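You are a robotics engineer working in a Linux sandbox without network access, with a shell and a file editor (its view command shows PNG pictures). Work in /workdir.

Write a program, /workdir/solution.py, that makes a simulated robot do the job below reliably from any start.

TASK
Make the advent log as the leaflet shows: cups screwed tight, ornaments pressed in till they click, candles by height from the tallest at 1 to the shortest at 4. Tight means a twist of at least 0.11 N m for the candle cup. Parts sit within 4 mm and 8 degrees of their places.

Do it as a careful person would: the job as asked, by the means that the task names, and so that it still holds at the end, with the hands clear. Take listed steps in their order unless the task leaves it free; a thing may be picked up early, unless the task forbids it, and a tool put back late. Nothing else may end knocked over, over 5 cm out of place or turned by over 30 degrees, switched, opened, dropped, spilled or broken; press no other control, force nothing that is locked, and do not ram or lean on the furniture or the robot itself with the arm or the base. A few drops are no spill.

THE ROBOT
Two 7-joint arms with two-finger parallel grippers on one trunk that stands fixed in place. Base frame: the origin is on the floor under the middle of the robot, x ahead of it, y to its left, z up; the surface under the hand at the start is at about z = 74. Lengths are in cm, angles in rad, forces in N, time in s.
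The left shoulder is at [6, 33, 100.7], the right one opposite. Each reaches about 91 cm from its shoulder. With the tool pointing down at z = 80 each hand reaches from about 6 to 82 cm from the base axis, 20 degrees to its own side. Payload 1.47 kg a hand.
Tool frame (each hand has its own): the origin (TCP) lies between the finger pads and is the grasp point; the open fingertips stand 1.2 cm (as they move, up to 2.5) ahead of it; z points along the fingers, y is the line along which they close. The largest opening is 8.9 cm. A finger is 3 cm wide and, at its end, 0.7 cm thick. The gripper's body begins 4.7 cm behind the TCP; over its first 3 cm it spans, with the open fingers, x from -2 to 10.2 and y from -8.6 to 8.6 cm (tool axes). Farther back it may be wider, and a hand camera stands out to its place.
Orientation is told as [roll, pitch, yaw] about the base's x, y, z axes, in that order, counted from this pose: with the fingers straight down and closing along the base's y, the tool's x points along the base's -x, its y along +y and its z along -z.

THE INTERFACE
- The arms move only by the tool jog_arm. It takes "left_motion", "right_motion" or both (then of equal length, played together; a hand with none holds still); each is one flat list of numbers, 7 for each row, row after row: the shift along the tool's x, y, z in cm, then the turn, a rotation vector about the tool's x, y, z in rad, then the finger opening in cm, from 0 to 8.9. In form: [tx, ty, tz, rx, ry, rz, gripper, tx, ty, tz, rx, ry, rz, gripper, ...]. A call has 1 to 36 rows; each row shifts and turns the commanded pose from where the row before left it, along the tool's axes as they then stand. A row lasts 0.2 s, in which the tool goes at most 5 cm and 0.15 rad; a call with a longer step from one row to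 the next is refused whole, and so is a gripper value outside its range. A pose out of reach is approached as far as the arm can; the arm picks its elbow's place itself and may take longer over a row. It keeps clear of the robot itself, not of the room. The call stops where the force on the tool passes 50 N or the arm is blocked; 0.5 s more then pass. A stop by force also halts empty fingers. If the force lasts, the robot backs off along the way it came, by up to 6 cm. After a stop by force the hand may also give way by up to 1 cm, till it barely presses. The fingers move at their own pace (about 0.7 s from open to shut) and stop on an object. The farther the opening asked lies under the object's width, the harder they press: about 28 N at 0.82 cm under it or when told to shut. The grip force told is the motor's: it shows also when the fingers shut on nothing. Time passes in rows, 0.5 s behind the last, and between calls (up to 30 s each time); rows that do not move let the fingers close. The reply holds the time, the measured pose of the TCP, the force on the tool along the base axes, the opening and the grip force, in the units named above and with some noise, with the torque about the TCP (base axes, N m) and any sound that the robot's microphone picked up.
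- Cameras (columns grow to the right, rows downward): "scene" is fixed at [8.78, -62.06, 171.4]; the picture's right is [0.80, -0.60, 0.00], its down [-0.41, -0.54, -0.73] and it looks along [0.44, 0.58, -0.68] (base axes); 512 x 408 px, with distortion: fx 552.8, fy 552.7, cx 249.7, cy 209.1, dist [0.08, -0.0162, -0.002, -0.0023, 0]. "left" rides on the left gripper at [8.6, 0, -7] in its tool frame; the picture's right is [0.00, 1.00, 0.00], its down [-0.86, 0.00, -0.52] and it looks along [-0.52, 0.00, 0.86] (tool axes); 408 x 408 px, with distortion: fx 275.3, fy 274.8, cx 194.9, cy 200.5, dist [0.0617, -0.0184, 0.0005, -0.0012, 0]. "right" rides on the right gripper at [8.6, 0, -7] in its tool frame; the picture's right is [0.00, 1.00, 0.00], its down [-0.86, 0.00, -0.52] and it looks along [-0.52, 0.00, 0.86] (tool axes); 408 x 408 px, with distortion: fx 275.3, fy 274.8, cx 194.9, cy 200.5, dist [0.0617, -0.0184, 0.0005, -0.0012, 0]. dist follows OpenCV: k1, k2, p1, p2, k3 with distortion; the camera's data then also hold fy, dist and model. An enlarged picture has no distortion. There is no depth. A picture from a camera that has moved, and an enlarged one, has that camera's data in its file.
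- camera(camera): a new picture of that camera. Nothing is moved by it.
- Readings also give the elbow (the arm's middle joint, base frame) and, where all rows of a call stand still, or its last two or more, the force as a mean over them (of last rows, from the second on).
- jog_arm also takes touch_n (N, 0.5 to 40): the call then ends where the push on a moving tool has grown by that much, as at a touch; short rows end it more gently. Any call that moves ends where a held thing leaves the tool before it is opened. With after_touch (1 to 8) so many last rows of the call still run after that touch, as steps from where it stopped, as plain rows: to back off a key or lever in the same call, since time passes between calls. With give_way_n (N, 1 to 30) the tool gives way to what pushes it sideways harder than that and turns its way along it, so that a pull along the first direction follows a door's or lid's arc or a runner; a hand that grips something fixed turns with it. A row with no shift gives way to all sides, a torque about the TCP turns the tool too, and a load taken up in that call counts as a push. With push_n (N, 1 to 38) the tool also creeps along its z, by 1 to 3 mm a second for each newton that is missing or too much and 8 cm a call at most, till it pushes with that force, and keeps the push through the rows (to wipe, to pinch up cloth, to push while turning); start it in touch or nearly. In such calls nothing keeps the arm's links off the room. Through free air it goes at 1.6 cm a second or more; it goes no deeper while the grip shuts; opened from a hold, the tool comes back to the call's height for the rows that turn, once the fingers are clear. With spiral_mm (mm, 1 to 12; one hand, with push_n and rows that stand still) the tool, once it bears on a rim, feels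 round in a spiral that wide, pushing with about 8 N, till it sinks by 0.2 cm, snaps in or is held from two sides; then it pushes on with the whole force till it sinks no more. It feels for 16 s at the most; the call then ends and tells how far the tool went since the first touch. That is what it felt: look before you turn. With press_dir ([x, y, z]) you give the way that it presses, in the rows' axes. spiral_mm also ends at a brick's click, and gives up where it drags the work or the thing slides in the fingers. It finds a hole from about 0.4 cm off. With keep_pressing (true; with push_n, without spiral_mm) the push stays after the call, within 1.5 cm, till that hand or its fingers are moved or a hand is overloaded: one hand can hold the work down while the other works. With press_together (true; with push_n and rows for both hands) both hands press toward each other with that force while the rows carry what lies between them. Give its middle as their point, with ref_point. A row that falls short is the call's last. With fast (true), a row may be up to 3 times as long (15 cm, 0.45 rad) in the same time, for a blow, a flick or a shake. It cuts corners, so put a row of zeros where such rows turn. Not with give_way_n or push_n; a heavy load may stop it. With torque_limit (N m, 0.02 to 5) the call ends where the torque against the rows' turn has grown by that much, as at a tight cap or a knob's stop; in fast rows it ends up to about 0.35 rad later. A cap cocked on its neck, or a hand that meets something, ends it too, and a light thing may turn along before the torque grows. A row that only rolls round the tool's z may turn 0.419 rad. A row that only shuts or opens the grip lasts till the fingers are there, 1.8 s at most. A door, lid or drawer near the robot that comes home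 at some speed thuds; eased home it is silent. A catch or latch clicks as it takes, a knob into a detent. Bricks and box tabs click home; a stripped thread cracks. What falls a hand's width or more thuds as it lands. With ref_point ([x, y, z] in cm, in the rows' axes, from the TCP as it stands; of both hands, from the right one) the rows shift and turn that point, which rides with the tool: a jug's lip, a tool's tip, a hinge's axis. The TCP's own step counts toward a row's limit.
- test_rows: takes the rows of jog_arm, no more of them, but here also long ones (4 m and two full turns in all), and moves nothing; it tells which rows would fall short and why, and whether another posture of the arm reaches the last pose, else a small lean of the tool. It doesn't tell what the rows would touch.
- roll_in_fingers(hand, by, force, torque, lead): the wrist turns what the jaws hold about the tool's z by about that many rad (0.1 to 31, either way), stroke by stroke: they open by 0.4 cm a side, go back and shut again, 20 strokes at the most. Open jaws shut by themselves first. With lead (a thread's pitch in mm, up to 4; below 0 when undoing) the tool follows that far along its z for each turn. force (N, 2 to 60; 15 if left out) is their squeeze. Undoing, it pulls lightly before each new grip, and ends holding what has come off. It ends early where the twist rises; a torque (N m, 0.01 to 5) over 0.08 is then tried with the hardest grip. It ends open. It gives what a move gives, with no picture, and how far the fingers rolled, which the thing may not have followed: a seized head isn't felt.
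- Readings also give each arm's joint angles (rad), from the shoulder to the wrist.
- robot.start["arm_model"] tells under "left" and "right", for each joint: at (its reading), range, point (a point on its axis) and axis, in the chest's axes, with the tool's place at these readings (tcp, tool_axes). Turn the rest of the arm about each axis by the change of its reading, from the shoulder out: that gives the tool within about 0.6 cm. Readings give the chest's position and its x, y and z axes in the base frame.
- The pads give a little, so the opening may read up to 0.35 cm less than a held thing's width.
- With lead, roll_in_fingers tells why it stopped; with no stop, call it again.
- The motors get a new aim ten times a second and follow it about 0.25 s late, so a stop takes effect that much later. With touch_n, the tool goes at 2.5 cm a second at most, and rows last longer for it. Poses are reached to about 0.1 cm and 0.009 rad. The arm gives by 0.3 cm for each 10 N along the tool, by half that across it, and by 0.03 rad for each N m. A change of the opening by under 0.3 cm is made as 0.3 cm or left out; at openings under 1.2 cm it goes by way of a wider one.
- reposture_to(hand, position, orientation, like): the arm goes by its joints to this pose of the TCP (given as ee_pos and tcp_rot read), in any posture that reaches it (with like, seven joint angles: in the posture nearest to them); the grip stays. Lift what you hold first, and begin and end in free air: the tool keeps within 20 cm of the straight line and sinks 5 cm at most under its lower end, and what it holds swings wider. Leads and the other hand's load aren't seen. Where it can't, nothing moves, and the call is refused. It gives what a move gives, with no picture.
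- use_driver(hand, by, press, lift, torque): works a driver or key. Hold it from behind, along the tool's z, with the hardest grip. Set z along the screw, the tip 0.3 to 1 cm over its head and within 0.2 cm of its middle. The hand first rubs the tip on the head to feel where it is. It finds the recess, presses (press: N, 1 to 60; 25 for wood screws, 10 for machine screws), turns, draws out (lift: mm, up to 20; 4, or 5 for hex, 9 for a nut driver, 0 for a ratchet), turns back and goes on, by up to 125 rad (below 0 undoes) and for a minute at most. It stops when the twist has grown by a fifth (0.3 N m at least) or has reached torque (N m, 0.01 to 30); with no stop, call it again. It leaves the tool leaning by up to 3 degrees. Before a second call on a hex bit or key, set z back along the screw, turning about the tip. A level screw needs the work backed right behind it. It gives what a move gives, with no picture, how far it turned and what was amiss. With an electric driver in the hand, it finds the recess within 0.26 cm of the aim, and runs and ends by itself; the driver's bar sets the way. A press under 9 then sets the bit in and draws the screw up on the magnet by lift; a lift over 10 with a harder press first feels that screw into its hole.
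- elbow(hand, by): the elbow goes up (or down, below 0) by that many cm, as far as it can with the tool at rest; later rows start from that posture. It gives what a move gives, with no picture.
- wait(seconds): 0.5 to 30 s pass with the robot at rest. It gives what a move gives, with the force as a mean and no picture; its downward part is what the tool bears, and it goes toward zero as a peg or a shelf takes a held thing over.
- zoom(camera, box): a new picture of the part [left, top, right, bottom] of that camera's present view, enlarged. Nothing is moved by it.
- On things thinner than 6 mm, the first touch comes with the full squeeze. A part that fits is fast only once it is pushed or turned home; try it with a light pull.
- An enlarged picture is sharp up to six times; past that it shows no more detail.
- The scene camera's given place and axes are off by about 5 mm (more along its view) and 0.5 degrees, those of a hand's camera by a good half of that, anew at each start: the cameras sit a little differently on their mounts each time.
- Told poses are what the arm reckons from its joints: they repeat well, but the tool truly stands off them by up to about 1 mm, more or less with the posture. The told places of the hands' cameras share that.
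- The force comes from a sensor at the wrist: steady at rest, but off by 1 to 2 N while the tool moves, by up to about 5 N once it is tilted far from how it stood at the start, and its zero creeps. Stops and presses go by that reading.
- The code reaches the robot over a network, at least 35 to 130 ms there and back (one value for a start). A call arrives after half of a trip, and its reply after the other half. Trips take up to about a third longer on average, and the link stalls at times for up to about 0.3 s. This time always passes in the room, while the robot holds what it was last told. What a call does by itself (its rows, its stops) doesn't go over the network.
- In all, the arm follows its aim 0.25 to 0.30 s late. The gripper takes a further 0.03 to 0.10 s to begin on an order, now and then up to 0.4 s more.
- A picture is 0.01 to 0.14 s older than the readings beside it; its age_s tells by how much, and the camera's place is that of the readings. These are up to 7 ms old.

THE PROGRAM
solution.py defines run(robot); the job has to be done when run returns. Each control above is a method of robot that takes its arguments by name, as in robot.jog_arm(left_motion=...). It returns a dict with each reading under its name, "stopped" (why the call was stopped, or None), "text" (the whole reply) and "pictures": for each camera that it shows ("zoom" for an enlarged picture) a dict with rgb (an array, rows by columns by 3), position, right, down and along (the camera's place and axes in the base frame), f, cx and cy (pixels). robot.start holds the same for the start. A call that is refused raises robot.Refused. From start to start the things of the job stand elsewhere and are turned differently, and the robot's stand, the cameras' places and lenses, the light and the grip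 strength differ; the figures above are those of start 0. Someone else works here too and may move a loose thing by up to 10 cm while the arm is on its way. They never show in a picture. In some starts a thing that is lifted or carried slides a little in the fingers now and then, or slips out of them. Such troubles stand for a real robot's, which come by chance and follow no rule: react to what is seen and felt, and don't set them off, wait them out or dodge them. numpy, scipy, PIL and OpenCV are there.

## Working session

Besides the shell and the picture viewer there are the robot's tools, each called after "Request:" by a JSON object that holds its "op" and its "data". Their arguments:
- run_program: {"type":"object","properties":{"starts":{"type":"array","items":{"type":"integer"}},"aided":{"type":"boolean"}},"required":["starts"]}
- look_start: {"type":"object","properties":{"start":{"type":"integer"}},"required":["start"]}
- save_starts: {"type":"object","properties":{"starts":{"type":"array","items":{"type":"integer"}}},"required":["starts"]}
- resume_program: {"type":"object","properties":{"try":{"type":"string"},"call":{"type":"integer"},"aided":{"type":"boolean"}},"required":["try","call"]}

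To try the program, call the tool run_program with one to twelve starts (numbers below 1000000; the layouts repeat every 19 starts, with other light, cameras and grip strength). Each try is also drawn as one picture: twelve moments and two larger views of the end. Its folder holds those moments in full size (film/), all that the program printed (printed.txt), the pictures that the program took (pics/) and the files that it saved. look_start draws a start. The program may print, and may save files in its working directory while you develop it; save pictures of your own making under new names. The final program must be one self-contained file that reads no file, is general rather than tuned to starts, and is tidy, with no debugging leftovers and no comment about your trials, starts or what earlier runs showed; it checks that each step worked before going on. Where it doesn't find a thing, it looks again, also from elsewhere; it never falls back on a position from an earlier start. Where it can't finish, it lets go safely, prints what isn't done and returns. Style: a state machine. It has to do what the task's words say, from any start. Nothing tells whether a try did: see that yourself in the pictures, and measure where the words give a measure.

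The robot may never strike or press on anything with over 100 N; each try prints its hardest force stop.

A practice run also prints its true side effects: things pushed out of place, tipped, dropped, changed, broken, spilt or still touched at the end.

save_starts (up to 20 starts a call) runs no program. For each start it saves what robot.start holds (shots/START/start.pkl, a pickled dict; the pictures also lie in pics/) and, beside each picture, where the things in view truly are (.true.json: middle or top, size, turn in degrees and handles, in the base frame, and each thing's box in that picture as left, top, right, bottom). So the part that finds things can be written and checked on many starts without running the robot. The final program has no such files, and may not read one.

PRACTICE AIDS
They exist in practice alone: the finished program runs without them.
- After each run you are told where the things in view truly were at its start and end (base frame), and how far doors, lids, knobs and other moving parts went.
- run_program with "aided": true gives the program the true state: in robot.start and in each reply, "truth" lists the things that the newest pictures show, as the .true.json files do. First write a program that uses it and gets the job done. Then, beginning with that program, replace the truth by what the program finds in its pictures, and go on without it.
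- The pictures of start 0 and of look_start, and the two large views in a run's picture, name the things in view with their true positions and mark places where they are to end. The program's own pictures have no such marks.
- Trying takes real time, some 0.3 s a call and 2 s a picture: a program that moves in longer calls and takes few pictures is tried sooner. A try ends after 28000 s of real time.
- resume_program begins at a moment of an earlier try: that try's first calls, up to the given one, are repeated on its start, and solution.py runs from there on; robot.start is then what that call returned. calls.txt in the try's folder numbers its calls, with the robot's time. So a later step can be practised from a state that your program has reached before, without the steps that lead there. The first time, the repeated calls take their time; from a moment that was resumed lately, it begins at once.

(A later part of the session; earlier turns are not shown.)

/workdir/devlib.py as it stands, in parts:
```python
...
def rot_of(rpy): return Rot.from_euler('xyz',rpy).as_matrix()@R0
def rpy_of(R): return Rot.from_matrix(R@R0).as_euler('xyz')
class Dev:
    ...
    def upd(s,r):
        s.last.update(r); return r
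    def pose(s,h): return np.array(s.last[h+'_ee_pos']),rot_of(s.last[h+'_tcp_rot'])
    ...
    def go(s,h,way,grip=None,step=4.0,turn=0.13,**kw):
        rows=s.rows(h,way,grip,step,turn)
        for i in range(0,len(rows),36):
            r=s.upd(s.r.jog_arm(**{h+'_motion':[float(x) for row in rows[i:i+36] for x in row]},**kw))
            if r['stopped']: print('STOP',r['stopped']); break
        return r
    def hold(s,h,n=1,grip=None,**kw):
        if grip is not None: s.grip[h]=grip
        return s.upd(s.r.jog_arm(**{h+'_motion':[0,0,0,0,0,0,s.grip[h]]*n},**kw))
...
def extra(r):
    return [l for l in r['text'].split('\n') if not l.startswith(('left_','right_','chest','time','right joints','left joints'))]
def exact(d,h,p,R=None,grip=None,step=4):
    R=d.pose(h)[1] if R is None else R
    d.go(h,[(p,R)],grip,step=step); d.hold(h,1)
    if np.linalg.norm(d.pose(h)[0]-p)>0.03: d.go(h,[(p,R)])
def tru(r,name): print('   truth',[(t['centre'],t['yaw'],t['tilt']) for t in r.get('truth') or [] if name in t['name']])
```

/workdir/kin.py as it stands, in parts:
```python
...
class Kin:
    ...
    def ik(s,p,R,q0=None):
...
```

```bash
cd /workdir
cat > exp.py <<'E'
KEY={7.62:'drag',11.31:'toadnull',32.32:'conespiral',16.52:'toadspiral',6.74:'star',2.21:'cupcandle',26.82:'cupspiral',38.84:'conenull'}
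def run(robot):
    d=Dev(robot); what=KEY[round(float(robot.start['pictures']['scene']['position'][0]),2)]; print(what)
    K={h:Kin(robot.start,h) for h in ('left','right')}
    def repo(h,p,yaw,pitch=0):
        R=rot_of([0,np.radians(pitch),np.radians(yaw)]); q,e=K[h].ik(np.array(p,float),R); t=d.last['time']
        r=d.upd(robot.reposture_to(hand=h,position=[float(x) for x in p],orientation=[float(x) for x in rpy_of(R)],like=[float(x) for x in q]))
        setattr(d,'yaw'+h,yaw)
        if what=='drag': print('repo',round(r['time']-t,1),q.round(2),r[h+'_joint angles'],r[h+'_ee_pos'],extra(r))
    def rep(h,tag,r=None):
        if r: d.upd(r)
        L=d.last; print(tag,L['time'],L[h+'_ee_pos'],L[h+'_tcp_rot'],'F',L[h+'_wrist_force'],'T',L[h+'_ft_torque'],'w',L[h+'_width'],[e[:110] for e in extra(L)])
    def truth(h,name): tru(robot.camera(camera=h),name)
    def pick(h,xy,z,w,yaw):
        repo(h,[*xy,max(92,z+8)],yaw); exact(d,h,np.array([*xy,z+4]),rot_of([0,0,np.radians(yaw)]),w+1.5); exact(d,h,np.array([*xy,z]))
        rep(h,'grip',d.hold(h,1,0)); d.go(h,[([*xy,z+2],None)],step=1); d.go(h,[([*xy,z+12],None)])
    def nullpush(h,H,R,zend,dz=0.12,fmax=33):
        for i in range(40):
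            p,Q=d.pose(h); e=np.r_[np.array(H)-p[:2],-dz]; rv=Rot.from_matrix(Q.T@R).as_rotvec()
            r=robot.jog_arm(**{h+'_motion':[float(x) for x in (*(Q.T@e),*rv,d.grip[h])]}); rep(h,'s',r)
            if r[h+'_wrist_force'][2]>fmax or 'heard' in r['text'] or r[h+'_ee_pos'][2]<zend: break
    repo('left',[45,35,100],-90); repo('right',[50,-25,100],90)
    h='right'; R=rot_of([0,0,np.pi/2])
    if what=='drag':
        h='left'; repo(h,[66.1,6.5,88],-90); d.go(h,[([66.1,6.5,82],None)],4)
        rep(h,'touch',d.go(h,[([66.1,6.5,80],None)],step=0.3,touch_n=4))
        rep(h,'push',d.hold(h,5,push_n=18))
        for i in range(3):
            p,Q=d.pose(h); rep(h,'drag',d.go(h,[(p+[-3,-0.7,0],None)],step=0.6,push_n=18)); truth(h,'log')
        d.go(h,[(d.pose(h)[0]+[0,0,10],None)]); truth(h,'log'); return
    if what[:4] in ('toad','cone','star'):
        xy,z,w,H,nm,yaw={'cone':([59.7,-11.0],79.2,2.9,[58.313,6.25],'cone',90),'toad':([66.2,-10.7],79.5,3.3,[66.34,-1.269],'toad',90),'star':([72.9,-16.5],83.5,1,[58.313,6.25],'star',92)}[what[:4]]
        pick(h,xy,z,w,yaw); H=np.array(H); R=rot_of([0,0,np.radians(yaw)])
        off=np.array([0.15,-0.2]) if 'spiral' in what else 0
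        d.go(h,[([*H,z+12],R)]); exact(d,h,np.array([*(H+off),z+4+0.3]),R); rep(h,'above'); truth(h,nm)
        if 'spiral' in what:
            rep(h,'spiral',d.hold(h,3,push_n=25,spiral_mm=4))
        else: nullpush(h,H,R,z+2)
        truth(h,nm); d.hold(h,1,w+1.2); d.go(h,[([*H,z+10],None)]); truth(h,nm); return
    h='left'; R=rot_of([0,0,-np.pi/2]); S=np.array([61.26,10.931])
    pick(h,[58.6,24.2],78.6,3,-90)
    off=np.array([0.15,-0.2]) if 'spiral' in what else 0
    d.go(h,[([*S,90],R)]); exact(d,h,np.array([*(S+off),82.6]),R); rep(h,'above')
    if 'spiral' in what:
        rep(h,'spiral',d.hold(h,3,push_n=8,spiral_mm=4)); truth(h,'cup')
        r=robot.roll_in_fingers(hand=h,by=25,lead=1.0,torque=0.2); rep(h,'roll',r); truth(h,'cup'); d.go(h,[([*S,92],None)]); return
    nullpush(h,S,R,81.4,0.15,4)
    for k in range(6):
        q7=d.last[h+'_joint angles'][6]; print('q7',q7)
        d.hold(h,1,4.0)
        back=-(2.9-q7) ; n=int(abs(back)/0.41)+1
        d.upd(robot.jog_arm(left_motion=[0,0,0,0,0,back/n,4.0]*n)); rep(h,'back'); print(d.last[h+'_joint angles'])
        d.hold(h,1,0); rep(h,'shut')
        r=robot.jog_arm(left_motion=[0,0,0.1*0.4/6.283,0,0,0.4,0]*14,torque_limit=0.15); rep(h,'turn',r); truth(h,'cup')
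        if r['stopped']: break
    d.hold(h,1,4.5); d.go(h,[([*S,92],None)]); 
    pick(h,[65.1,32.0],80.0,2,-90)
    d.go(h,[([*S,92],R)]); exact(d,h,np.array([*S,81.3+5.6+0.3]),R); nullpush(h,S,R,84,0.2,12); truth(h,'shortest')
    d.hold(h,1,3.5); d.go(h,[([*S,95],None)]); truth(h,'shortest')
E
cat devlib.py kin.py exp.py > solution.py
```

```text
(no output)
```

Request:
{"op": "run_program", "data": {"starts": [19,38,57,76,95,114,133,152], "aided": true}}

```text
start 19: the program ran to its end; ended at 26 s after 14 calls; force stops 0; side effects: none; picture: runs/008_start19/film.png
truly, at the start (base frame, cm): log slice middle [66.1, 6.5, 76.6], turned -88.0 degrees; tallest candle middle [71.6, 31.5, 80.6], turned 86.0 degrees; tall candle middle [71.2, 25.6, 79.4], turned 86.0 degrees; short candle middle [76.9, 33.9, 77.7], turned -1.0 degrees; shortest candle middle [65.1, 32.0, 76.9], turned 86.0 degrees; candle cup middle [57.9, 41.0, 77.0], turned 76.0 degrees; candle cup middle [58.6, 24.2, 77.0], turned -83.0 degrees; candle cup middle [72.7, -10.5, 77.0], turned 92.0 degrees; candle cup middle [76.2, -24.9, 77.0], turned -107.0 degrees; frosted cone middle [59.7, -11.0, 77.2], turned -88.0 degrees; frosted cone middle [66.6, -22.7, 77.2], turned -88.0 degrees; wooden toadstool middle [66.2, -10.7, 76.8], turned -88.0 degrees; wooden toadstool middle [60.2, -23.0, 76.8], turned -88.0 degrees; star pick middle [72.9, -16.5, 79.9], turned -88.0 degrees; candle board middle [65.1, 32.0, 74.8], turned -94.0 degrees; pick board middle [66.4, -16.7, 74.8], turned -88.0 degrees
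truly, at the end (base frame, cm): log slice middle [66.0, 6.5, 76.6], turned -88.0 degrees; tall candle middle [71.2, 25.6, 79.4], turned 86.0 degrees; short candle middle [76.9, 33.9, 77.7], turned -1.0 degrees; shortest candle middle [65.1, 32.0, 76.9], turned 86.0 degrees; candle cup middle [57.9, 41.0, 77.0], turned 76.0 degrees; candle cup middle [58.6, 24.2, 77.0], turned -83.0 degrees; candle cup middle [72.7, -10.5, 77.0], turned 92.0 degrees; candle cup middle [76.2, -24.9, 77.0], turned -107.0 degrees; frosted cone middle [59.7, -11.0, 77.2], turned -88.0 degrees; frosted cone middle [66.6, -22.7, 77.2], turned -88.0 degrees; wooden toadstool middle [66.2, -10.7, 76.8], turned -88.0 degrees; wooden toadstool middle [60.2, -23.0, 76.8], turned -88.0 degrees; star pick middle [72.9, -16.5, 79.9], turned -88.0 degrees; pick board middle [66.4, -16.7, 74.8], turned -88.0 degrees; candle board middle [65.1, 32.0, 74.8], turned -94.0 degrees; advent log leaflet middle [93.2, 2.5, 87.3], turned -91.0 degrees
drag
repo 5.5 [-0.05 -0.28  0.    2.24 -0.    1.19  1.52] [-0.051, -0.288, 0.0, 2.243, -0.002, 1.183, 1.522] [45.01, 35.03, 99.98] []
repo 5.5 [ 0.18 -0.09  0.    2.05 -0.    1.19  1.75] [0.288, -0.094, -0.103, 2.049, -0.012, 1.187, 1.763] [50.03, -25.01, 100.02] []
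repo 2.1 [ 0.42  0.74  0.    1.24 -0.    1.17  1.99] [0.422, 0.738, -0.01, 1.232, 0.012, 1.175, 1.981] [66.12, 6.47, 88.02] []
STOP stopped in row 7 (left hand): the force on the tool changed by as much as was asked; the commanded pose now lies on the row's line, as far along as the tool got
touch 16.6 [66.17, 6.53, 80.95] [0.002, -0.004, -1.569] F [0.1, -0.3, 0.6] T [0.03, 0.03, -0.01] w 4.01 ['stopped in row 7 (left hand): the force on the tool changed by as much as was asked; the commanded pose now li']
push 18.8 [66.42, 6.53, 80.93] [0.005, 0.0, -1.569] F [-3.5, 2.8, 17.3] T [0.08, 0.33, 0.05] w 4.05 []
drag 21.2 [63.97, 6.15, 80.88] [0.031, 0.0, -1.564] F [2.8, 5.9, 20.4] T [0.4, -0.14, -0.06] w 3.67 []
   truth [([66.0, 6.5, 76.6], -88.0, 0), ([93.2, 2.5, 87.3], -91.0, 0)]
drag 23.7 [61.01, 5.47, 80.81] [0.031, 0.0, -1.559] F [2.4, 6.7, 18.0] T [-0.11, -0.34, 0.04] w 4.15 []
   truth [([66.0, 6.5, 76.6], -88.0, 0), ([93.2, 2.5, 87.3], -91.0, 0)]
STOP stopped in row 3 (left hand): the held thing left the tool; the commanded pose is now the measured one
drag 24.9 [60.49, 5.18, 80.97] [0.035, 0.0, -1.56] F [0.1, -1.5, 2.7] T [-0.08, 0.05, 0.04] w 4.05 ['stopped in row 3 (left hand): the held thing left the tool; the commanded pose is now the measured one']
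   truth [([66.0, 6.5, 76.6], -88.0, 0), ([93.2, 2.5, 87.3], -91.0, 0)]
   truth [([66.0, 6.5, 76.6], -88.0, 0), ([93.2, 2.5, 87.3], -91.0, 0)]

start 38: the program ran to its end; ended at 51 s after 48 calls; force stops 0; side effects: none; picture: runs/008_start38/film.png
truly, at the start (base frame, cm): log slice middle [66.1, 6.5, 76.6], turned -88.0 degrees; tallest candle middle [71.6, 31.5, 80.6], turned 86.0 degrees; tall candle middle [71.2, 25.6, 79.4], turned 86.0 degrees; short candle middle [76.9, 33.9, 77.7], turned -1.0 degrees; shortest candle middle [65.1, 32.0, 76.9], turned 86.0 degrees; candle cup middle [57.9, 41.0, 77.0], turned 76.0 degrees; candle cup middle [58.6, 24.2, 77.0], turned -83.0 degrees; candle cup middle [72.7, -10.5, 77.0], turned 92.0 degrees; candle cup middle [76.2, -24.9, 77.0], turned -107.0 degrees; frosted cone middle [59.7, -11.0, 77.2], turned -88.0 degrees; frosted cone middle [66.6, -22.7, 77.2], turned -88.0 degrees; wooden toadstool middle [66.2, -10.7, 76.8], turned -88.0 degrees; wooden toadstool middle [60.2, -23.0, 76.8], turned -88.0 degrees; star pick middle [72.9, -16.5, 79.9], turned -88.0 degrees; two-hook tree half middle [70.3, -69.9, 85.0], turned -90.0 degrees; tree board middle [74.3, -70.5, 74.8], turned -90.0 degrees
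truly, at the end (base frame, cm): log slice middle [66.0, 6.5, 76.6], turned -88.0 degrees; tallest candle middle [71.6, 31.5, 80.6], turned 86.0 degrees; tall candle middle [71.2, 25.6, 79.4], turned 86.0 degrees; short candle middle [76.9, 33.9, 77.7], turned -1.0 degrees; shortest candle middle [65.1, 32.0, 76.9], turned 86.0 degrees; candle cup middle [57.9, 41.0, 77.0], turned 76.0 degrees; candle cup middle [58.6, 24.2, 77.0], turned -83.0 degrees; candle cup middle [72.6, -10.5, 77.0], turned 92.0 degrees; candle cup middle [76.2, -24.9, 77.0], turned -107.0 degrees; frosted cone middle [59.6, -11.0, 77.2], turned -88.0 degrees; frosted cone middle [66.6, -22.7, 77.2], turned -88.0 degrees; wooden toadstool middle [66.4, -1.4, 79.8], turned -85.0 degrees; wooden toadstool middle [60.1, -23.0, 76.8], turned -88.0 degrees; star pick middle [72.9, -16.5, 79.9], turned -88.0 degrees; pick board middle [66.4, -16.7, 74.8], turned -88.0 degrees; advent log leaflet middle [93.2, 2.5, 87.3], turned -91.0 degrees
[]
s 28.8 [66.39, -1.25, 83.27] [-0.003, -0.007, 1.573] F [3.9, -0.4, 2.2] T [0.01, -0.21, 0.0] w 3.28 []
s 29.6 [66.38, -1.19, 83.24] [-0.005, 0.007, 1.571] F [3.9, 0.2, 3.6] T [0.06, -0.17, 0.0] w 3.28 []
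s 30.4 [66.39, -1.27, 83.22] [-0.002, -0.005, 1.571] F [5.0, 0.4, 3.6] T [0.05, -0.19, -0.01] w 3.28 []
s 31.2 [66.4, -1.25, 83.16] [0.0, 0.0, 1.569] F [5.9, 1.9, 3.3] T [0.12, -0.32, 0.0] w 3.28 []
s 32.1 [66.38, -1.25, 83.16] [-0.003, -0.002, 1.569] F [6.5, 1.4, 4.1] T [0.11, -0.32, -0.01] w 3.28 []
s 32.9 [66.38, -1.26, 83.16] [-0.003, -0.002, 1.569] F [6.2, 1.0, 5.5] T [0.11, -0.29, 0.0] w 3.28 []
s 33.7 [66.38, -1.29, 83.09] [0.0, -0.002, 1.576] F [6.6, 1.4, 6.7] T [0.1, -0.33, 0.0] w 3.28 []
s 34.5 [66.38, -1.28, 83.06] [0.0, 0.0, 1.576] F [6.6, 0.5, 7.2] T [0.07, -0.3, -0.01] w 3.28 []
s 35.4 [66.39, -1.31, 82.96] [-0.007, 0.002, 1.566] F [7.0, 1.4, 7.0] T [0.08, -0.33, 0.0] w 3.28 []
s 36.2 [66.43, -1.33, 82.94] [0.002, 0.0, 1.569] F [7.4, -0.1, 8.4] T [0.05, -0.33, -0.01] w 3.28 []
s 37.0 [66.42, -1.32, 82.91] [0.0, 0.0, 1.567] F [7.5, -0.4, 9.6] T [-0.02, -0.39, -0.01] w 3.28 []
s 37.9 [66.36, -1.3, 82.89] [-0.005, 0.002, 1.572] F [8.1, -1.1, 10.2] T [0.0, -0.37, -0.01] w 3.28 []
s 38.8 [66.38, -1.24, 82.86] [0.002, 0.007, 1.569] F [8.6, -0.2, 11.6] T [0.01, -0.43, 0.0] w 3.28 []
s 39.6 [66.12, -1.19, 82.65] [0.007, -0.005, 1.576] F [5.7, -0.9, 11.5] T [-0.02, -0.21, 0.0] w 3.24 []
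s 40.4 [66.12, -1.11, 82.63] [0.01, 0.0, 1.574] F [0.2, -0.8, 15.4] T [-0.03, -0.02, 0.01] w 3.24 []
s 41.2 [66.11, -1.11, 82.6] [0.007, -0.002, 1.567] F [-3.7, -0.1, 17.7] T [0.0, 0.17, 0.0] w 3.24 []
s 42.2 [66.27, -1.15, 82.45] [0.0, -0.003, 1.574] F [-4.1, 0.6, 16.8] T [0.07, 0.21, 0.0] w 3.24 []
s 43.0 [66.44, -1.24, 82.34] [-0.005, -0.003, 1.574] F [-3.4, 1.1, 16.7] T [0.04, 0.06, 0.0] w 3.24 []
s 43.8 [66.46, -1.31, 82.29] [-0.002, -0.005, 1.567] F [-1.8, 1.4, 16.7] T [0.07, -0.05, 0.02] w 3.24 []
s 44.6 [66.45, -1.35, 82.27] [-0.007, 0.005, 1.569] F [0.5, 1.4, 17.0] T [0.05, -0.05, 0.0] w 3.24 []
s 45.5 [66.44, -1.38, 82.2] [-0.005, 0.002, 1.569] F [2.2, 0.2, 16.2] T [0.04, -0.16, 0.0] w 3.24 []
s 46.4 [66.43, -1.36, 82.06] [-0.005, 0.002, 1.571] F [3.0, -0.1, 17.0] T [0.0, -0.21, 0.0] w 3.24 []
s 47.2 [66.43, -1.36, 81.95] [0.004, 0.002, 1.569] F [5.3, -0.2, 16.5] T [0.02, -0.18, -0.01] w 3.24 ['heard: snap']
   truth [([66.4, -1.4, 79.8], -85.0, 4), ([60.1, -23.0, 76.8], -88.0, 0)]
   truth [([66.4, -1.4, 79.8], -85.0, 4), ([60.1, -23.0, 76.8], -88.0, 0)]

start 57: the program ran to its end; ended at 30 s after 21 calls; force stops 0; side effects: none; picture: runs/008_start57/film.png
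truly, at the start (base frame, cm): log slice middle [66.1, 6.5, 76.6], turned -88.0 degrees; tallest candle middle [71.6, 31.5, 80.6], turned 86.0 degrees; tall candle middle [71.2, 25.6, 79.4], turned 86.0 degrees; short candle middle [76.9, 33.9, 77.7], turned -1.0 degrees; shortest candle middle [65.1, 32.0, 76.9], turned 86.0 degrees; candle cup middle [57.9, 41.0, 77.0], turned 76.0 degrees; candle cup middle [58.6, 24.2, 77.0], turned -83.0 degrees; candle cup middle [72.7, -10.5, 77.0], turned 92.0 degrees; candle cup middle [76.2, -24.9, 77.0], turned -107.0 degrees; frosted cone middle [66.6, -22.7, 77.2], turned -88.0 degrees; wooden toadstool middle [66.2, -10.7, 76.8], turned -88.0 degrees; wooden toadstool middle [60.2, -23.0, 76.8], turned -88.0 degrees; star pick middle [72.9, -16.5, 79.9], turned -88.0 degrees; candle board middle [65.1, 32.0, 74.8], turned -94.0 degrees; two-hook tree half middle [70.3, -69.9, 85.0], turned -90.0 degrees
truly, at the end (base frame, cm): log slice middle [66.0, 6.5, 76.6], turned -88.0 degrees; tallest candle middle [71.6, 31.5, 80.6], turned 86.0 degrees; tall candle middle [71.2, 25.6, 79.4], turned 86.0 degrees; short candle middle [76.9, 33.9, 77.7], turned -1.0 degrees; shortest candle middle [65.1, 32.0, 76.9], turned 86.0 degrees; candle cup middle [57.9, 41.0, 77.0], turned 76.0 degrees; candle cup middle [58.6, 24.2, 77.0], turned -83.0 degrees; candle cup middle [72.7, -10.5, 77.0], turned 92.0 degrees; candle cup middle [76.2, -24.9, 77.0], turned -107.0 degrees; frosted cone middle [58.3, 6.2, 80.2], turned -86.0 degrees; frosted cone middle [66.6, -22.7, 77.2], turned -88.0 degrees; wooden toadstool middle [66.2, -10.7, 76.8], turned -88.0 degrees; wooden toadstool middle [60.2, -23.0, 76.8], turned -88.0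 degrees; star pick middle [72.9, -16.5, 79.9], turned -88.0 degrees; pick board middle [66.4, -16.7, 74.8], turned -88.0 degrees; candle board middle [65.1, 32.0, 74.8], turned -94.0 degrees
conespiral
grip 14.5 [59.68, -11.01, 79.19] [-0.002, 0.0, 1.574] F [0.0, 0.3, 0.2] T [-0.05, 0.0, 0.0] w 2.88 []
above 21.2 [58.49, 6.02, 83.49] [0.0, 0.002, 1.571] F [-0.2, 0.1, -0.1] T [-0.01, -0.03, 0.0] w 2.88 []
   truth [([58.5, 6.0, 81.5], -88.0, 0), ([66.6, -22.7, 77.2], -88.0, 0)]
spiral 27.6 [58.24, 6.22, 81.26] [0.0, -0.005, 1.557] F [1.0, 0.4, 0.0] T [-0.01, -0.02, -0.01] w 2.85 ['the right tool went since the first touch: [-0.19, 0.12, -1.95]', 'heard: snap', 'stopped in row 3 (right hand): it sank and bears again, or is held from two sides; the commanded pose is now t']
   truth [([58.3, 6.2, 80.2], -86.0, 0), ([66.6, -22.7, 77.2], -88.0, 0)]
   truth [([58.3, 6.2, 80.2], -86.0, 0), ([66.6, -22.7, 77.2], -88.0, 0)]

start 76: the program ran to its end; ended at 35 s after 22 calls; force stops 0; side effects: none; picture: runs/008_start76/film.png
truly, at the start (base frame, cm): log slice middle [66.1, 6.5, 76.6], turned -88.0 degrees; tallest candle middle [71.6, 31.5, 80.6], turned 86.0 degrees; tall candle middle [71.2, 25.6, 79.4], turned 86.0 degrees; short candle middle [76.9, 33.9, 77.7], turned -1.0 degrees; shortest candle middle [65.1, 32.0, 76.9], turned 86.0 degrees; candle cup middle [57.9, 41.0, 77.0], turned 76.0 degrees; candle cup middle [58.6, 24.2, 77.0], turned -83.0 degrees; candle cup middle [72.7, -10.5, 77.0], turned 92.0 degrees; candle cup middle [76.2, -24.9, 77.0], turned -107.0 degrees; frosted cone middle [59.7, -11.0, 77.2], turned -88.0 degrees; frosted cone middle [66.6, -22.7, 77.2], turned -88.0 degrees; wooden toadstool middle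 [66.2, -10.7, 76.8], turned -88.0 degrees; wooden toadstool middle [60.2, -23.0, 76.8], turned -88.0 degrees; star pick middle [72.9, -16.5, 79.9], turned -88.0 degrees; two-hook tree half middle [70.3, -69.9, 85.0], turned -90.0 degrees; tree board middle [74.3, -70.5, 74.8], turned -90.0 degrees
truly, at the end (base frame, cm): log slice middle [66.0, 6.5, 76.6], turned -88.0 degrees; tallest candle middle [71.6, 31.5, 80.6], turned 86.0 degrees; tall candle middle [71.2, 25.6, 79.4], turned 86.0 degrees; short candle middle [76.9, 33.9, 77.7], turned -1.0 degrees; shortest candle middle [65.1, 32.0, 76.9], turned 86.0 degrees; candle cup middle [57.9, 41.0, 77.0], turned 76.0 degrees; candle cup middle [58.6, 24.2, 77.0], turned -83.0 degrees; candle cup middle [72.7, -10.5, 77.0], turned 92.0 degrees; candle cup middle [76.2, -24.9, 77.0], turned -107.0 degrees; frosted cone middle [59.7, -11.0, 77.2], turned -88.0 degrees; frosted cone middle [66.6, -22.7, 77.2], turned -88.0 degrees; wooden toadstool middle [66.3, -1.3, 79.8], turned -85.0 degrees; wooden toadstool middle [60.2, -23.0, 76.8], turned -88.0 degrees; star pick middle [72.9, -16.5, 79.9], turned -88.0 degrees; pick board middle [66.4, -16.7, 74.8], turned -88.0 degrees; advent log leaflet middle [93.2, 2.5, 87.3], turned -91.0 degrees
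toadspiral
grip 15.2 [66.15, -10.72, 79.47] [0.004, -0.002, 1.567] F [0.2, 0.0, 0.2] T [0.01, 0.02, 0.0] w 3.28 []
above 21.9 [66.49, -1.44, 83.75] [0.0, 0.0, 1.567] F [-0.2, 0.1, -0.1] T [-0.01, -0.03, 0.0] w 3.28 []
   truth [([66.5, -1.5, 81.1], -88.0, 0), ([60.2, -23.0, 76.8], -88.0, 0)]
spiral 32.9 [66.31, -1.27, 81.77] [-0.009, -0.007, 1.564] F [0.6, 0.8, -1.7] T [0.01, -0.04, 0.0] w 3.24 ['the right tool went since the first touch: [-0.26, 0.16, -1.68]', 'heard: snap', 'stopped in row 3 (right hand): it sank and bears again, or is held from two sides; the commanded pose is now t']
   truth [([66.3, -1.3, 79.8], -85.0, 0), ([60.2, -23.0, 76.8], -88.0, 0)]
   truth [([66.3, -1.3, 79.8], -85.0, 0), ([60.2, -23.0, 76.8], -88.0, 0)]

start 95: the program ran to its end; ended at 57 s after 57 calls; force stops 0; side effects: none; picture: runs/008_start95/film.png
truly, at the start (base frame, cm): log slice middle [66.1, 6.5, 76.6], turned -88.0 degrees; tallest candle middle [71.6, 31.5, 80.6], turned 86.0 degrees; tall candle middle [71.2, 25.6, 79.4], turned 86.0 degrees; short candle middle [76.9, 33.9, 77.7], turned -1.0 degrees; shortest candle middle [65.1, 32.0, 76.9], turned 86.0 degrees; candle cup middle [57.9, 41.0, 77.0], turned 76.0 degrees; candle cup middle [58.6, 24.2, 77.0], turned -83.0 degrees; candle cup middle [72.7, -10.5, 77.0], turned 92.0 degrees; candle cup middle [76.2, -24.9, 77.0], turned -107.0 degrees; frosted cone middle [59.7, -11.0, 77.2], turned -88.0 degrees; frosted cone middle [66.6, -22.7, 77.2], turned -88.0 degrees; wooden toadstool middle [66.2, -10.7, 76.8], turned -88.0 degrees; wooden toadstool middle [60.2, -23.0, 76.8], turned -88.0 degrees; star pick middle [72.9, -16.5, 79.9], turned -88.0 degrees
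truly, at the end (base frame, cm): log slice middle [66.1, 6.5, 76.6], turned -88.0 degrees; tallest candle middle [71.6, 31.5, 80.6], turned 86.0 degrees; tall candle middle [71.2, 25.6, 79.4], turned 86.0 degrees; short candle middle [76.9, 33.9, 77.7], turned -1.0 degrees; shortest candle middle [65.1, 32.0, 76.9], turned 86.0 degrees; candle cup middle [57.9, 41.0, 77.0], turned 76.0 degrees; candle cup middle [58.6, 24.2, 77.0], turned -83.0 degrees; candle cup middle [72.7, -10.5, 77.0], turned 92.0 degrees; candle cup middle [76.3, -24.9, 77.0], turned -107.0 degrees; frosted cone middle [59.7, -11.0, 77.2], turned -88.0 degrees; frosted cone middle [66.7, -22.7, 77.2], turned -88.0 degrees; wooden toadstool middle [66.2, -10.7, 76.8], turned -88.0 degrees; wooden toadstool middle [60.2, -23.0, 76.8], turned -88.0 degrees; star pick middle [58.3, 6.3, 82.9], turned -88.0 degrees; pick board middle [66.4, -16.7, 74.8], turned -88.0 degrees; candle board middle [65.1, 32.0, 74.8], turned -94.0 degrees
 6.29, 86.34] [-0.005, 0.009, 1.609] F [-0.9, -1.1, 2.3] T [-0.08, 0.1, -0.01] w 0.79 []
s 35.9 [58.34, 6.21, 86.32] [0.0, 0.0, 1.6] F [-2.2, -2.8, 4.3] T [-0.23, 0.13, 0.01] w 0.79 []
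s 36.8 [58.33, 6.22, 86.32] [-0.001, 0.002, 1.608] F [-2.2, -3.4, 5.6] T [-0.23, 0.15, -0.01] w 0.79 []
s 37.6 [58.36, 6.22, 86.32] [0.0, -0.004, 1.606] F [-2.7, -4.1, 8.0] T [-0.25, 0.18, 0.02] w 0.79 []
s 38.4 [58.34, 6.33, 86.34] [0.0, 0.003, 1.604] F [-2.7, -4.1, 9.1] T [-0.27, 0.12, 0.0] w 0.79 []
s 39.3 [58.32, 6.3, 86.34] [-0.004, 0.0, 1.604] F [-1.2, -2.3, 9.1] T [-0.2, 0.13, 0.0] w 0.79 []
s 40.1 [58.34, 6.26, 86.33] [0.0, -0.005, 1.609] F [-1.7, -2.2, 10.2] T [-0.26, 0.07, 0.0] w 0.79 []
s 40.9 [58.35, 6.26, 86.33] [0.002, -0.005, 1.609] F [-2.3, -2.6, 11.9] T [-0.25, 0.12, -0.01] w 0.79 []
s 41.8 [58.28, 6.29, 86.31] [-0.005, 0.002, 1.607] F [-2.8, -2.3, 14.1] T [-0.23, 0.13, -0.03] w 0.79 []
s 42.6 [58.32, 6.29, 86.31] [0.0, 0.0, 1.608] F [-3.3, -2.4, 15.7] T [-0.19, 0.16, -0.03] w 0.79 []
s 43.5 [58.31, 6.3, 86.31] [-0.002, 0.002, 1.606] F [-3.2, -3.3, 16.9] T [-0.21, 0.2, -0.02] w 0.79 []
s 44.3 [58.3, 6.28, 86.3] [-0.004, -0.007, 1.599] F [-3.4, -1.5, 17.5] T [-0.25, 0.15, 0.02] w 0.79 []
s 45.1 [58.38, 6.34, 86.31] [0.003, -0.005, 1.607] F [-3.4, -2.1, 18.8] T [-0.12, 0.17, -0.01] w 0.79 []
s 46.0 [58.37, 6.36, 86.31] [0.003, -0.003, 1.607] F [-3.1, -1.5, 19.4] T [-0.03, 0.2, -0.01] w 0.79 []
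s 46.8 [58.28, 6.32, 86.28] [-0.007, -0.002, 1.609] F [-1.9, -0.1, 20.4] T [0.08, 0.15, -0.01] w 0.79 []
s 47.6 [58.3, 6.32, 86.28] [-0.002, -0.002, 1.604] F [-2.7, 0.4, 22.0] T [0.0, 0.11, 0.07] w 0.79 []
s 48.5 [58.33, 6.32, 86.28] [0.0, -0.002, 1.604] F [-4.0, 0.7, 24.0] T [0.05, 0.14, -0.01] w 0.79 []
s 49.3 [58.3, 6.32, 86.27] [-0.002, 0.0, 1.606] F [-3.5, 1.2, 24.1] T [0.07, 0.11, -0.04] w 0.79 []
s 50.1 [58.3, 6.31, 86.21] [-0.004, -0.002, 1.608] F [-2.0, 2.6, 24.2] T [0.04, 0.14, -0.01] w 0.79 []
s 51.0 [58.36, 6.27, 86.09] [0.005, 0.0, 1.606] F [-2.5, 3.0, 23.3] T [0.03, 0.08, 0.07] w 0.79 []
s 51.8 [58.32, 6.23, 85.89] [0.002, 0.0, 1.607] F [-2.4, 2.9, 23.8] T [0.02, 0.1, 0.0] w 0.79 []
s 52.6 [58.32, 6.23, 85.84] [-0.002, 0.001, 1.604] F [-2.2, 2.7, 24.1] T [0.03, 0.13, 0.07] w 0.79 []
s 53.5 [58.3, 6.2, 85.71] [-0.004, 0.001, 1.604] F [-1.0, 2.6, 24.0] T [-0.01, 0.12, 0.03] w 0.79 []
s 54.3 [58.32, 6.24, 85.49] [0.0, 0.0, 1.605] F [-2.2, 1.6, 23.3] T [0.04, 0.05, 0.0] w 0.79 []
   truth [([58.3, 6.3, 82.9], -88.0, 0)]
   truth [([58.3, 6.3, 82.9], -88.0, 0)]

start 114: the program ran to its end; ended at 87 s after 73 calls; force stops 0; side effects: none; picture: runs/008_start114/film.png
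truly, at the start (base frame, cm): log slice middle [66.1, 6.5, 76.6], turned -88.0 degrees; tallest candle middle [71.6, 31.5, 80.6], turned 86.0 degrees; tall candle middle [71.2, 25.5, 79.4], turned 86.0 degrees; short candle middle [76.9, 33.9, 77.7], turned -1.0 degrees; shortest candle middle [65.1, 31.9, 76.9], turned 86.0 degrees; candle cup middle [58.0, 41.0, 77.0], turned 76.0 degrees; candle cup middle [58.6, 24.1, 77.0], turned -83.0 degrees; candle cup middle [72.7, -10.5, 77.0], turned 92.0 degrees; candle cup middle [76.2, -25.0, 77.0], turned -107.0 degrees; frosted cone middle [59.7, -11.0, 77.2], turned -88.0 degrees; frosted cone middle [66.6, -22.7, 77.2], turned -88.0 degrees; wooden toadstool middle [66.2, -10.7, 76.8], turned -88.0 degrees; wooden toadstool middle [60.1, -23.0, 76.8], turned -88.0 degrees; star pick middle [72.9, -16.5, 79.9], turned -88.0 degrees; two-hook tree half middle [70.3, -70.0, 85.0], turned -90.0 degrees; tree board middle [74.3, -70.5, 74.8], turned -90.0 degrees
truly, at the end (base frame, cm): log slice middle [66.0, 6.5, 76.6], turned -88.0 degrees; tallest candle middle [72.4, 31.5, 80.7], turned 86.0 degrees; tall candle middle [71.2, 25.5, 79.4], turned 86.0 degrees; short candle middle [76.9, 33.9, 77.7], turned -1.0 degrees; shortest candle middle [61.2, 11.0, 82.2], turned 87.0 degrees; candle cup middle [58.0, 41.0, 77.0], turned 76.0 degrees; candle cup middle [61.2, 11.0, 79.9], turned -82.0 degrees; candle cup middle [72.7, -10.5, 77.0], turned 92.0 degrees; candle cup middle [76.2, -25.0, 77.0], turned -107.0 degrees; frosted cone middle [59.7, -11.0, 77.2], turned -88.0 degrees; frosted cone middle [66.6, -22.7, 77.2], turned -88.0 degrees; wooden toadstool middle [66.2, -10.7, 76.8], turned -88.0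 degrees; wooden toadstool middle [60.1, -23.0, 76.8], turned -88.0 degrees; star pick middle [72.9, -16.5, 79.9], turned -88.0 degrees; candle board middle [65.1, 31.9, 74.8], turned -94.0 degrees; pick board middle [66.4, -16.7, 74.8], turned -88.0 degrees
 0.051, 0.873, 2.435]
shut 44.0 [61.24, 10.93, 81.68] [0.004, -0.004, -1.056] F [0.0, 0.0, 0.0] T [-0.01, 0.03, 0.01] w 2.88 []
turn 47.5 [61.32, 11.02, 81.62] [0.004, -0.003, -0.382] F [-1.3, 2.8, 0.1] T [-0.07, 0.06, 0.01] w 2.88 []
   truth [([58.0, 41.0, 77.0], 76.0, 0), ([61.2, 11.0, 80.0], 32.0, 0), ([72.7, -10.5, 77.0], 92.0, 0), ([76.2, -25.0, 77.0], -107.0, 0)]
q7 -2.698
back 52.0 [61.34, 10.92, 81.57] [0.0, -0.005, -1.056] F [0.0, -0.1, 0.1] T [0.0, 0.0, 0.01] w 3.96 []
[0.447, 0.588, -0.08, 1.677, 0.061, 0.874, 2.424]
shut 53.2 [61.3, 10.89, 81.59] [0.0, -0.005, -1.059] F [-1.2, -0.3, 0.5] T [-0.03, 0.02, 0.01] w 2.88 []
turn 55.2 [61.3, 11.01, 81.58] [-0.002, -0.002, 3.014] F [0.7, 0.7, 0.0] T [-0.05, 0.01, -0.17] w 2.81 ['stopped in row 7 (left hand): the torque grew by the amount asked; the commanded pose is now the measured one']
   truth [([58.0, 41.0, 77.0], 76.0, 0), ([61.2, 11.0, 79.9], -82.0, 0), ([72.7, -10.5, 77.0], 92.0, 0), ([76.2, -25.0, 77.0], -107.0, 0)]
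grip 66.5 [65.09, 32.05, 80.02] [0.005, -0.002, -1.572] F [0.3, 0.1, 0.1] T [-0.02, 0.04, 0.0] w 2.0 []
s 74.2 [61.27, 10.91, 86.99] [0.0, 0.004, -1.566] F [0.3, 0.0, -0.2] T [-0.02, 0.03, 0.01] w 2.0 []
s 75.0 [61.23, 10.96, 86.8] [0.005, -0.002, -1.574] F [0.0, 0.0, -0.3] T [0.0, 0.0, 0.0] w 2.0 []
s 75.8 [61.29, 10.95, 86.6] [0.0, 0.003, -1.564] F [0.0, 0.2, -0.1] T [-0.04, -0.01, -0.01] w 2.0 []
s 76.7 [61.33, 10.94, 86.52] [-0.004, 0.0, -1.573] F [0.3, 2.2, 2.3] T [0.09, -0.04, 0.0] w 2.0 []
s 77.5 [61.29, 11.02, 86.45] [0.003, -0.002, -1.571] F [-0.9, 3.5, 4.3] T [0.11, 0.03, 0.0] w 2.0 []
s 78.3 [61.22, 10.93, 85.98] [0.003, -0.002, -1.571] F [0.6, 2.9, 1.1] T [0.09, 0.02, 0.01] w 1.96 []
s 79.1 [61.22, 10.86, 85.73] [-0.002, 0.009, -1.571] F [0.4, 2.7, 1.1] T [0.07, -0.01, 0.0] w 1.96 []
s 80.0 [61.23, 10.93, 85.58] [0.0, -0.003, -1.571] F [0.5, 2.4, 1.2] T [0.06, -0.01, 0.0] w 1.96 []
s 80.8 [61.25, 10.93, 85.37] [-0.003, -0.003, -1.571] F [-1.0, 3.0, 1.8] T [0.02, 0.05, 0.0] w 1.96 []
s 81.6 [61.26, 10.93, 85.36] [-0.003, -0.003, -1.571] F [-2.9, 3.7, 4.8] T [0.03, 0.12, 0.0] w 1.96 []
s 82.4 [61.25, 10.91, 85.35] [-0.002, 0.002, -1.571] F [-4.9, 4.5, 8.3] T [-0.03, 0.2, 0.01] w 1.96 []
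s 83.3 [61.24, 10.93, 85.35] [0.002, -0.002, -1.571] F [-5.7, 4.8, 11.3] T [0.07, 0.24, -0.03] w 1.96 []
s 84.1 [61.25, 10.94, 85.35] [0.0, -0.003, -1.571] F [-7.0, 5.3, 12.9] T [0.06, 0.25, 0.0] w 1.96 []
   truth [([61.2, 10.9, 82.3], 86.0, 3)]
   truth [([61.2, 11.0, 82.2], 87.0, 0)]

start 133: the program ran to its end; ended at 116 s after 21 calls; force stops 0; side effects: none; picture: runs/008_start133/film.png
truly, at the start (base frame, cm): log slice middle [66.1, 6.5, 76.6], turned -88.0 degrees; tallest candle middle [71.6, 31.5, 80.6], turned 86.0 degrees; tall candle middle [71.2, 25.6, 79.4], turned 86.0 degrees; short candle middle [76.9, 33.9, 77.7], turned -1.0 degrees; shortest candle middle [65.1, 32.0, 76.9], turned 86.0 degrees; candle cup middle [57.9, 41.0, 77.0], turned 76.0 degrees; candle cup middle [58.6, 24.2, 77.0], turned -83.0 degrees; candle cup middle [72.7, -10.5, 77.0], turned 92.0 degrees; candle cup middle [76.2, -24.9, 77.0], turned -107.0 degrees; frosted cone middle [59.7, -11.0, 77.2], turned -88.0 degrees; frosted cone middle [66.6, -22.7, 77.2], turned -88.0 degrees; wooden toadstool middle [66.2, -10.7, 76.8], turned -88.0 degrees; wooden toadstool middle [60.2, -23.0, 76.8], turned -88.0 degrees; star pick middle [72.9, -16.5, 79.9], turned -88.0 degrees; pick board middle [66.4, -16.7, 74.8], turned -88.0 degrees; candle board middle [65.1, 32.0, 74.8], turned -94.0 degrees
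truly, at the end (base frame, cm): log slice middle [61.3, 9.4, 76.6], turned -98.0 degrees; tallest candle middle [71.6, 31.5, 80.6], turned 86.0 degrees; tall candle middle [71.2, 25.6, 79.4], turned 86.0 degrees; short candle middle [76.9, 33.9, 77.7], turned -1.0 degrees; shortest candle middle [65.1, 32.0, 76.9], turned 86.0 degrees; candle cup middle [57.9, 41.0, 77.0], turned 76.0 degrees; candle cup middle [57.3, 14.7, 79.9], turned -85.0 degrees; candle cup middle [72.7, -10.5, 77.0], turned 92.0 degrees; candle cup middle [76.2, -24.9, 77.0], turned -107.0 degrees; frosted cone middle [59.7, -11.0, 77.2], turned -88.0 degrees; frosted cone middle [66.6, -22.7, 77.2], turned -88.0 degrees; wooden toadstool middle [66.2, -10.7, 76.8], turned -88.0 degrees; wooden toadstool middle [60.2, -23.0, 76.8], turned -88.0 degrees; star pick middle [72.9, -16.5, 79.9], turned -88.0 degrees; candle board middle [65.1, 32.0, 74.8], turned -94.0 degrees; pick board middle [66.4, -16.7, 74.8], turned -88.0 degrees
cupspiral
grip 20.6 [58.59, 24.15, 78.59] [-0.004, 0.004, -1.574] F [0.3, 0.0, 0.3] T [-0.02, 0.02, 0.01] w 2.89 []
above 27.5 [61.4, 10.73, 82.54] [0.002, 0.0, -1.572] F [-0.1, 0.0, -0.4] T [-0.01, -0.01, 0.01] w 2.89 []
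spiral 35.2 [61.2, 11.25, 81.6] [0.002, -0.002, -1.571] F [-0.1, -0.2, 1.0] T [-0.01, -0.07, 0.0] w 2.79 ['the left tool went since the first touch: [-0.27, 0.53, -0.68]', 'stopped in row 3 (left hand): it sank and bears again, or is held from two sides; the commanded pose is now th']
   truth [([57.9, 41.0, 77.0], 76.0, 0), ([61.2, 11.1, 80.2], -76.0, 0), ([72.7, -10.5, 77.0], 92.0, 0), ([76.2, -24.9, 77.0], -107.0, 0)]
roll 114.0 [61.11, 11.15, 81.21] [0.011, 0.016, -2.742] F [0.2, 0.3, 0.3] T [-0.04, 0.04, 0.01] w 4.25 ['fingers rolled: 18.71', 'strokes: 9', 'stopped: the twist at the wrist rose to the torque asked for']
   truth [([57.9, 41.0, 77.0], 76.0, 0), ([61.1, 11.1, 79.9], -76.0, 0), ([72.7, -10.5, 77.0], 92.0, 0), ([76.2, -24.9, 77.0], -107.0, 0)]
STOP stopped in row 3 (left hand): the held thing left the tool; the commanded pose is now the measured one

start 152: the program ran to its end; ended at 50 s after 41 calls; force stops 0; side effects: none; picture: runs/008_start152/film.png
truly, at the start (base frame, cm): log slice middle [66.1, 6.5, 76.6], turned -88.0 degrees; tallest candle middle [71.6, 31.5, 80.6], turned 86.0 degrees; tall candle middle [71.2, 25.6, 79.4], turned 86.0 degrees; short candle middle [76.9, 33.9, 77.7], turned -1.0 degrees; shortest candle middle [65.1, 32.0, 76.9], turned 86.0 degrees; candle cup middle [57.9, 41.0, 77.0], turned 76.0 degrees; candle cup middle [58.6, 24.2, 77.0], turned -83.0 degrees; candle cup middle [72.7, -10.5, 77.0], turned 92.0 degrees; candle cup middle [76.2, -24.9, 77.0], turned -107.0 degrees; frosted cone middle [59.7, -11.0, 77.2], turned -88.0 degrees; frosted cone middle [66.6, -22.7, 77.2], turned -88.0 degrees; wooden toadstool middle [66.2, -10.7, 76.8], turned -88.0 degrees; wooden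 toadstool middle [60.2, -23.0, 76.8], turned -88.0 degrees; star pick middle [72.9, -16.5, 79.9], turned -88.0 degrees; pick board middle [66.4, -16.7, 74.8], turned -88.0 degrees; candle board middle [65.1, 32.0, 74.8], turned -94.0 degrees
truly, at the end (base frame, cm): log slice middle [66.1, 6.5, 76.6], turned -88.0 degrees; tallest candle middle [71.6, 31.5, 80.6], turned 86.0 degrees; tall candle middle [71.2, 25.6, 79.4], turned 86.0 degrees; short candle middle [76.9, 33.9, 77.7], turned -1.0 degrees; shortest candle middle [65.1, 32.0, 76.9], turned 86.0 degrees; candle cup middle [57.9, 41.0, 77.0], turned 76.0 degrees; candle cup middle [58.6, 24.2, 77.0], turned -83.0 degrees; candle cup middle [72.7, -10.5, 77.0], turned 92.0 degrees; candle cup middle [76.2, -24.9, 77.0], turned -107.0 degrees; frosted cone middle [58.3, 6.3, 80.2], turned -88.0 degrees; frosted cone middle [66.7, -22.7, 77.2], turned -88.0 degrees; wooden toadstool middle [66.2, -10.7, 76.8], turned -88.0 degrees; wooden toadstool middle [60.2, -23.0, 76.8], turned -88.0 degrees; star pick middle [72.9, -16.5, 79.9], turned -88.0 degrees; pick board middle [66.4, -16.7, 74.8], turned -88.0 degrees; candle board middle [65.1, 32.0, 74.8], turned -94.0 degrees
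conenull
grip 21.3 [59.73, -11.01, 79.22] [-0.007, -0.005, 1.578] F [0.2, 0.1, 0.4] T [-0.01, 0.04, 0.0] w 2.88 []
above 28.5 [58.27, 6.27, 83.48] [0.002, 0.001, 1.569] F [0.2, -0.2, 0.1] T [0.03, 0.02, 0.0] w 2.88 []
   truth [([58.3, 6.3, 81.5], -88.0, 1), ([66.7, -22.7, 77.2], -88.0, 0)]
s 29.5 [58.27, 6.26, 83.35] [0.002, 0.001, 1.569] F [0.3, -0.1, 0.5] T [0.02, 0.05, 0.0] w 2.88 []
s 30.4 [58.36, 6.18, 83.25] [-0.002, -0.007, 1.578] F [0.2, 0.1, 0.2] T [-0.02, 0.03, -0.01] w 2.88 []
s 31.3 [58.27, 6.24, 83.13] [-0.007, 0.005, 1.569] F [0.0, 0.0, 0.1] T [-0.01, 0.0, 0.0] w 2.88 []
s 32.2 [58.33, 6.24, 83.03] [0.003, 0.002, 1.569] F [-0.3, 0.2, 0.4] T [-0.04, 0.03, 0.0] w 2.88 []
s 33.0 [58.34, 6.25, 82.93] [0.002, 0.002, 1.569] F [-0.1, -0.3, 0.3] T [0.04, 0.03, 0.0] w 2.88 []
s 33.9 [58.3, 6.24, 82.79] [0.002, 0.002, 1.569] F [0.3, 0.1, 0.3] T [-0.02, 0.05, 0.0] w 2.88 []
s 34.8 [58.29, 6.22, 82.71] [-0.002, -0.007, 1.578] F [-0.1, -0.4, 0.8] T [-0.07, 0.05, 0.0] w 2.88 []
s 35.7 [58.29, 6.3, 82.41] [0.004, 0.004, 1.569] F [-0.1, -0.7, -0.1] T [-0.02, 0.04, 0.0] w 2.88 []
s 36.6 [58.29, 6.27, 82.45] [-0.002, -0.005, 1.569] F [0.1, -1.0, 0.8] T [-0.04, 0.06, 0.0] w 2.88 []
s 37.4 [58.3, 6.27, 82.31] [0.002, -0.005, 1.569] F [-1.4, -0.3, 0.2] T [-0.02, 0.07, 0.0] w 2.88 []
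s 38.3 [58.3, 6.29, 82.28] [0.0, 0.007, 1.571] F [-2.3, 0.4, 1.6] T [-0.06, 0.15, 0.0] w 2.88 []
s 39.2 [58.32, 6.26, 82.24] [0.0, -0.001, 1.57] F [-3.9, -0.9, 3.4] T [-0.06, 0.15, -0.01] w 2.88 []
s 40.1 [58.32, 6.26, 82.24] [0.0, -0.001, 1.57] F [-4.8, -1.8, 5.3] T [-0.04, 0.17, 0.0] w 2.88 []
s 41.0 [58.31, 6.25, 82.23] [-0.002, -0.005, 1.571] F [-4.1, -0.8, 5.8] T [0.02, 0.15, 0.0] w 2.88 []
s 41.9 [58.3, 6.28, 82.23] [-0.005, 0.003, 1.573] F [-4.7, -1.0, 7.4] T [0.01, 0.22, 0.0] w 2.88 []
s 42.7 [58.33, 6.26, 82.22] [0.004, -0.004, 1.573] F [-5.1, -1.6, 8.4] T [-0.04, 0.17, -0.01] w 2.88 []
s 43.6 [58.32, 6.3, 82.21] [0.0, 0.005, 1.574] F [-5.6, -1.6, 10.0] T [-0.06, 0.27, -0.01] w 2.88 []
s 44.5 [58.32, 6.28, 82.21] [-0.002, 0.0, 1.567] F [-6.1, -1.6, 12.4] T [-0.09, 0.28, 0.0] w 2.88 []
s 45.4 [58.32, 6.28, 82.2] [-0.002, 0.0, 1.567] F [-6.6, -2.2, 13.5] T [-0.08, 0.3, 0.0] w 2.88 []
s 46.2 [58.26, 6.21, 82.12] [-0.002, -0.005, 1.576] F [-7.0, -2.2, 13.6] T [-0.03, 0.18, -0.02] w 2.88 ['heard: snap']
   truth [([58.3, 6.3, 80.2], -88.0, 1), ([66.7, -22.7, 77.2], -88.0, 0)]
   truth [([58.3, 6.3, 80.2], -88.0, 0), ([66.7, -22.7, 77.2], -88.0, 0)]
```

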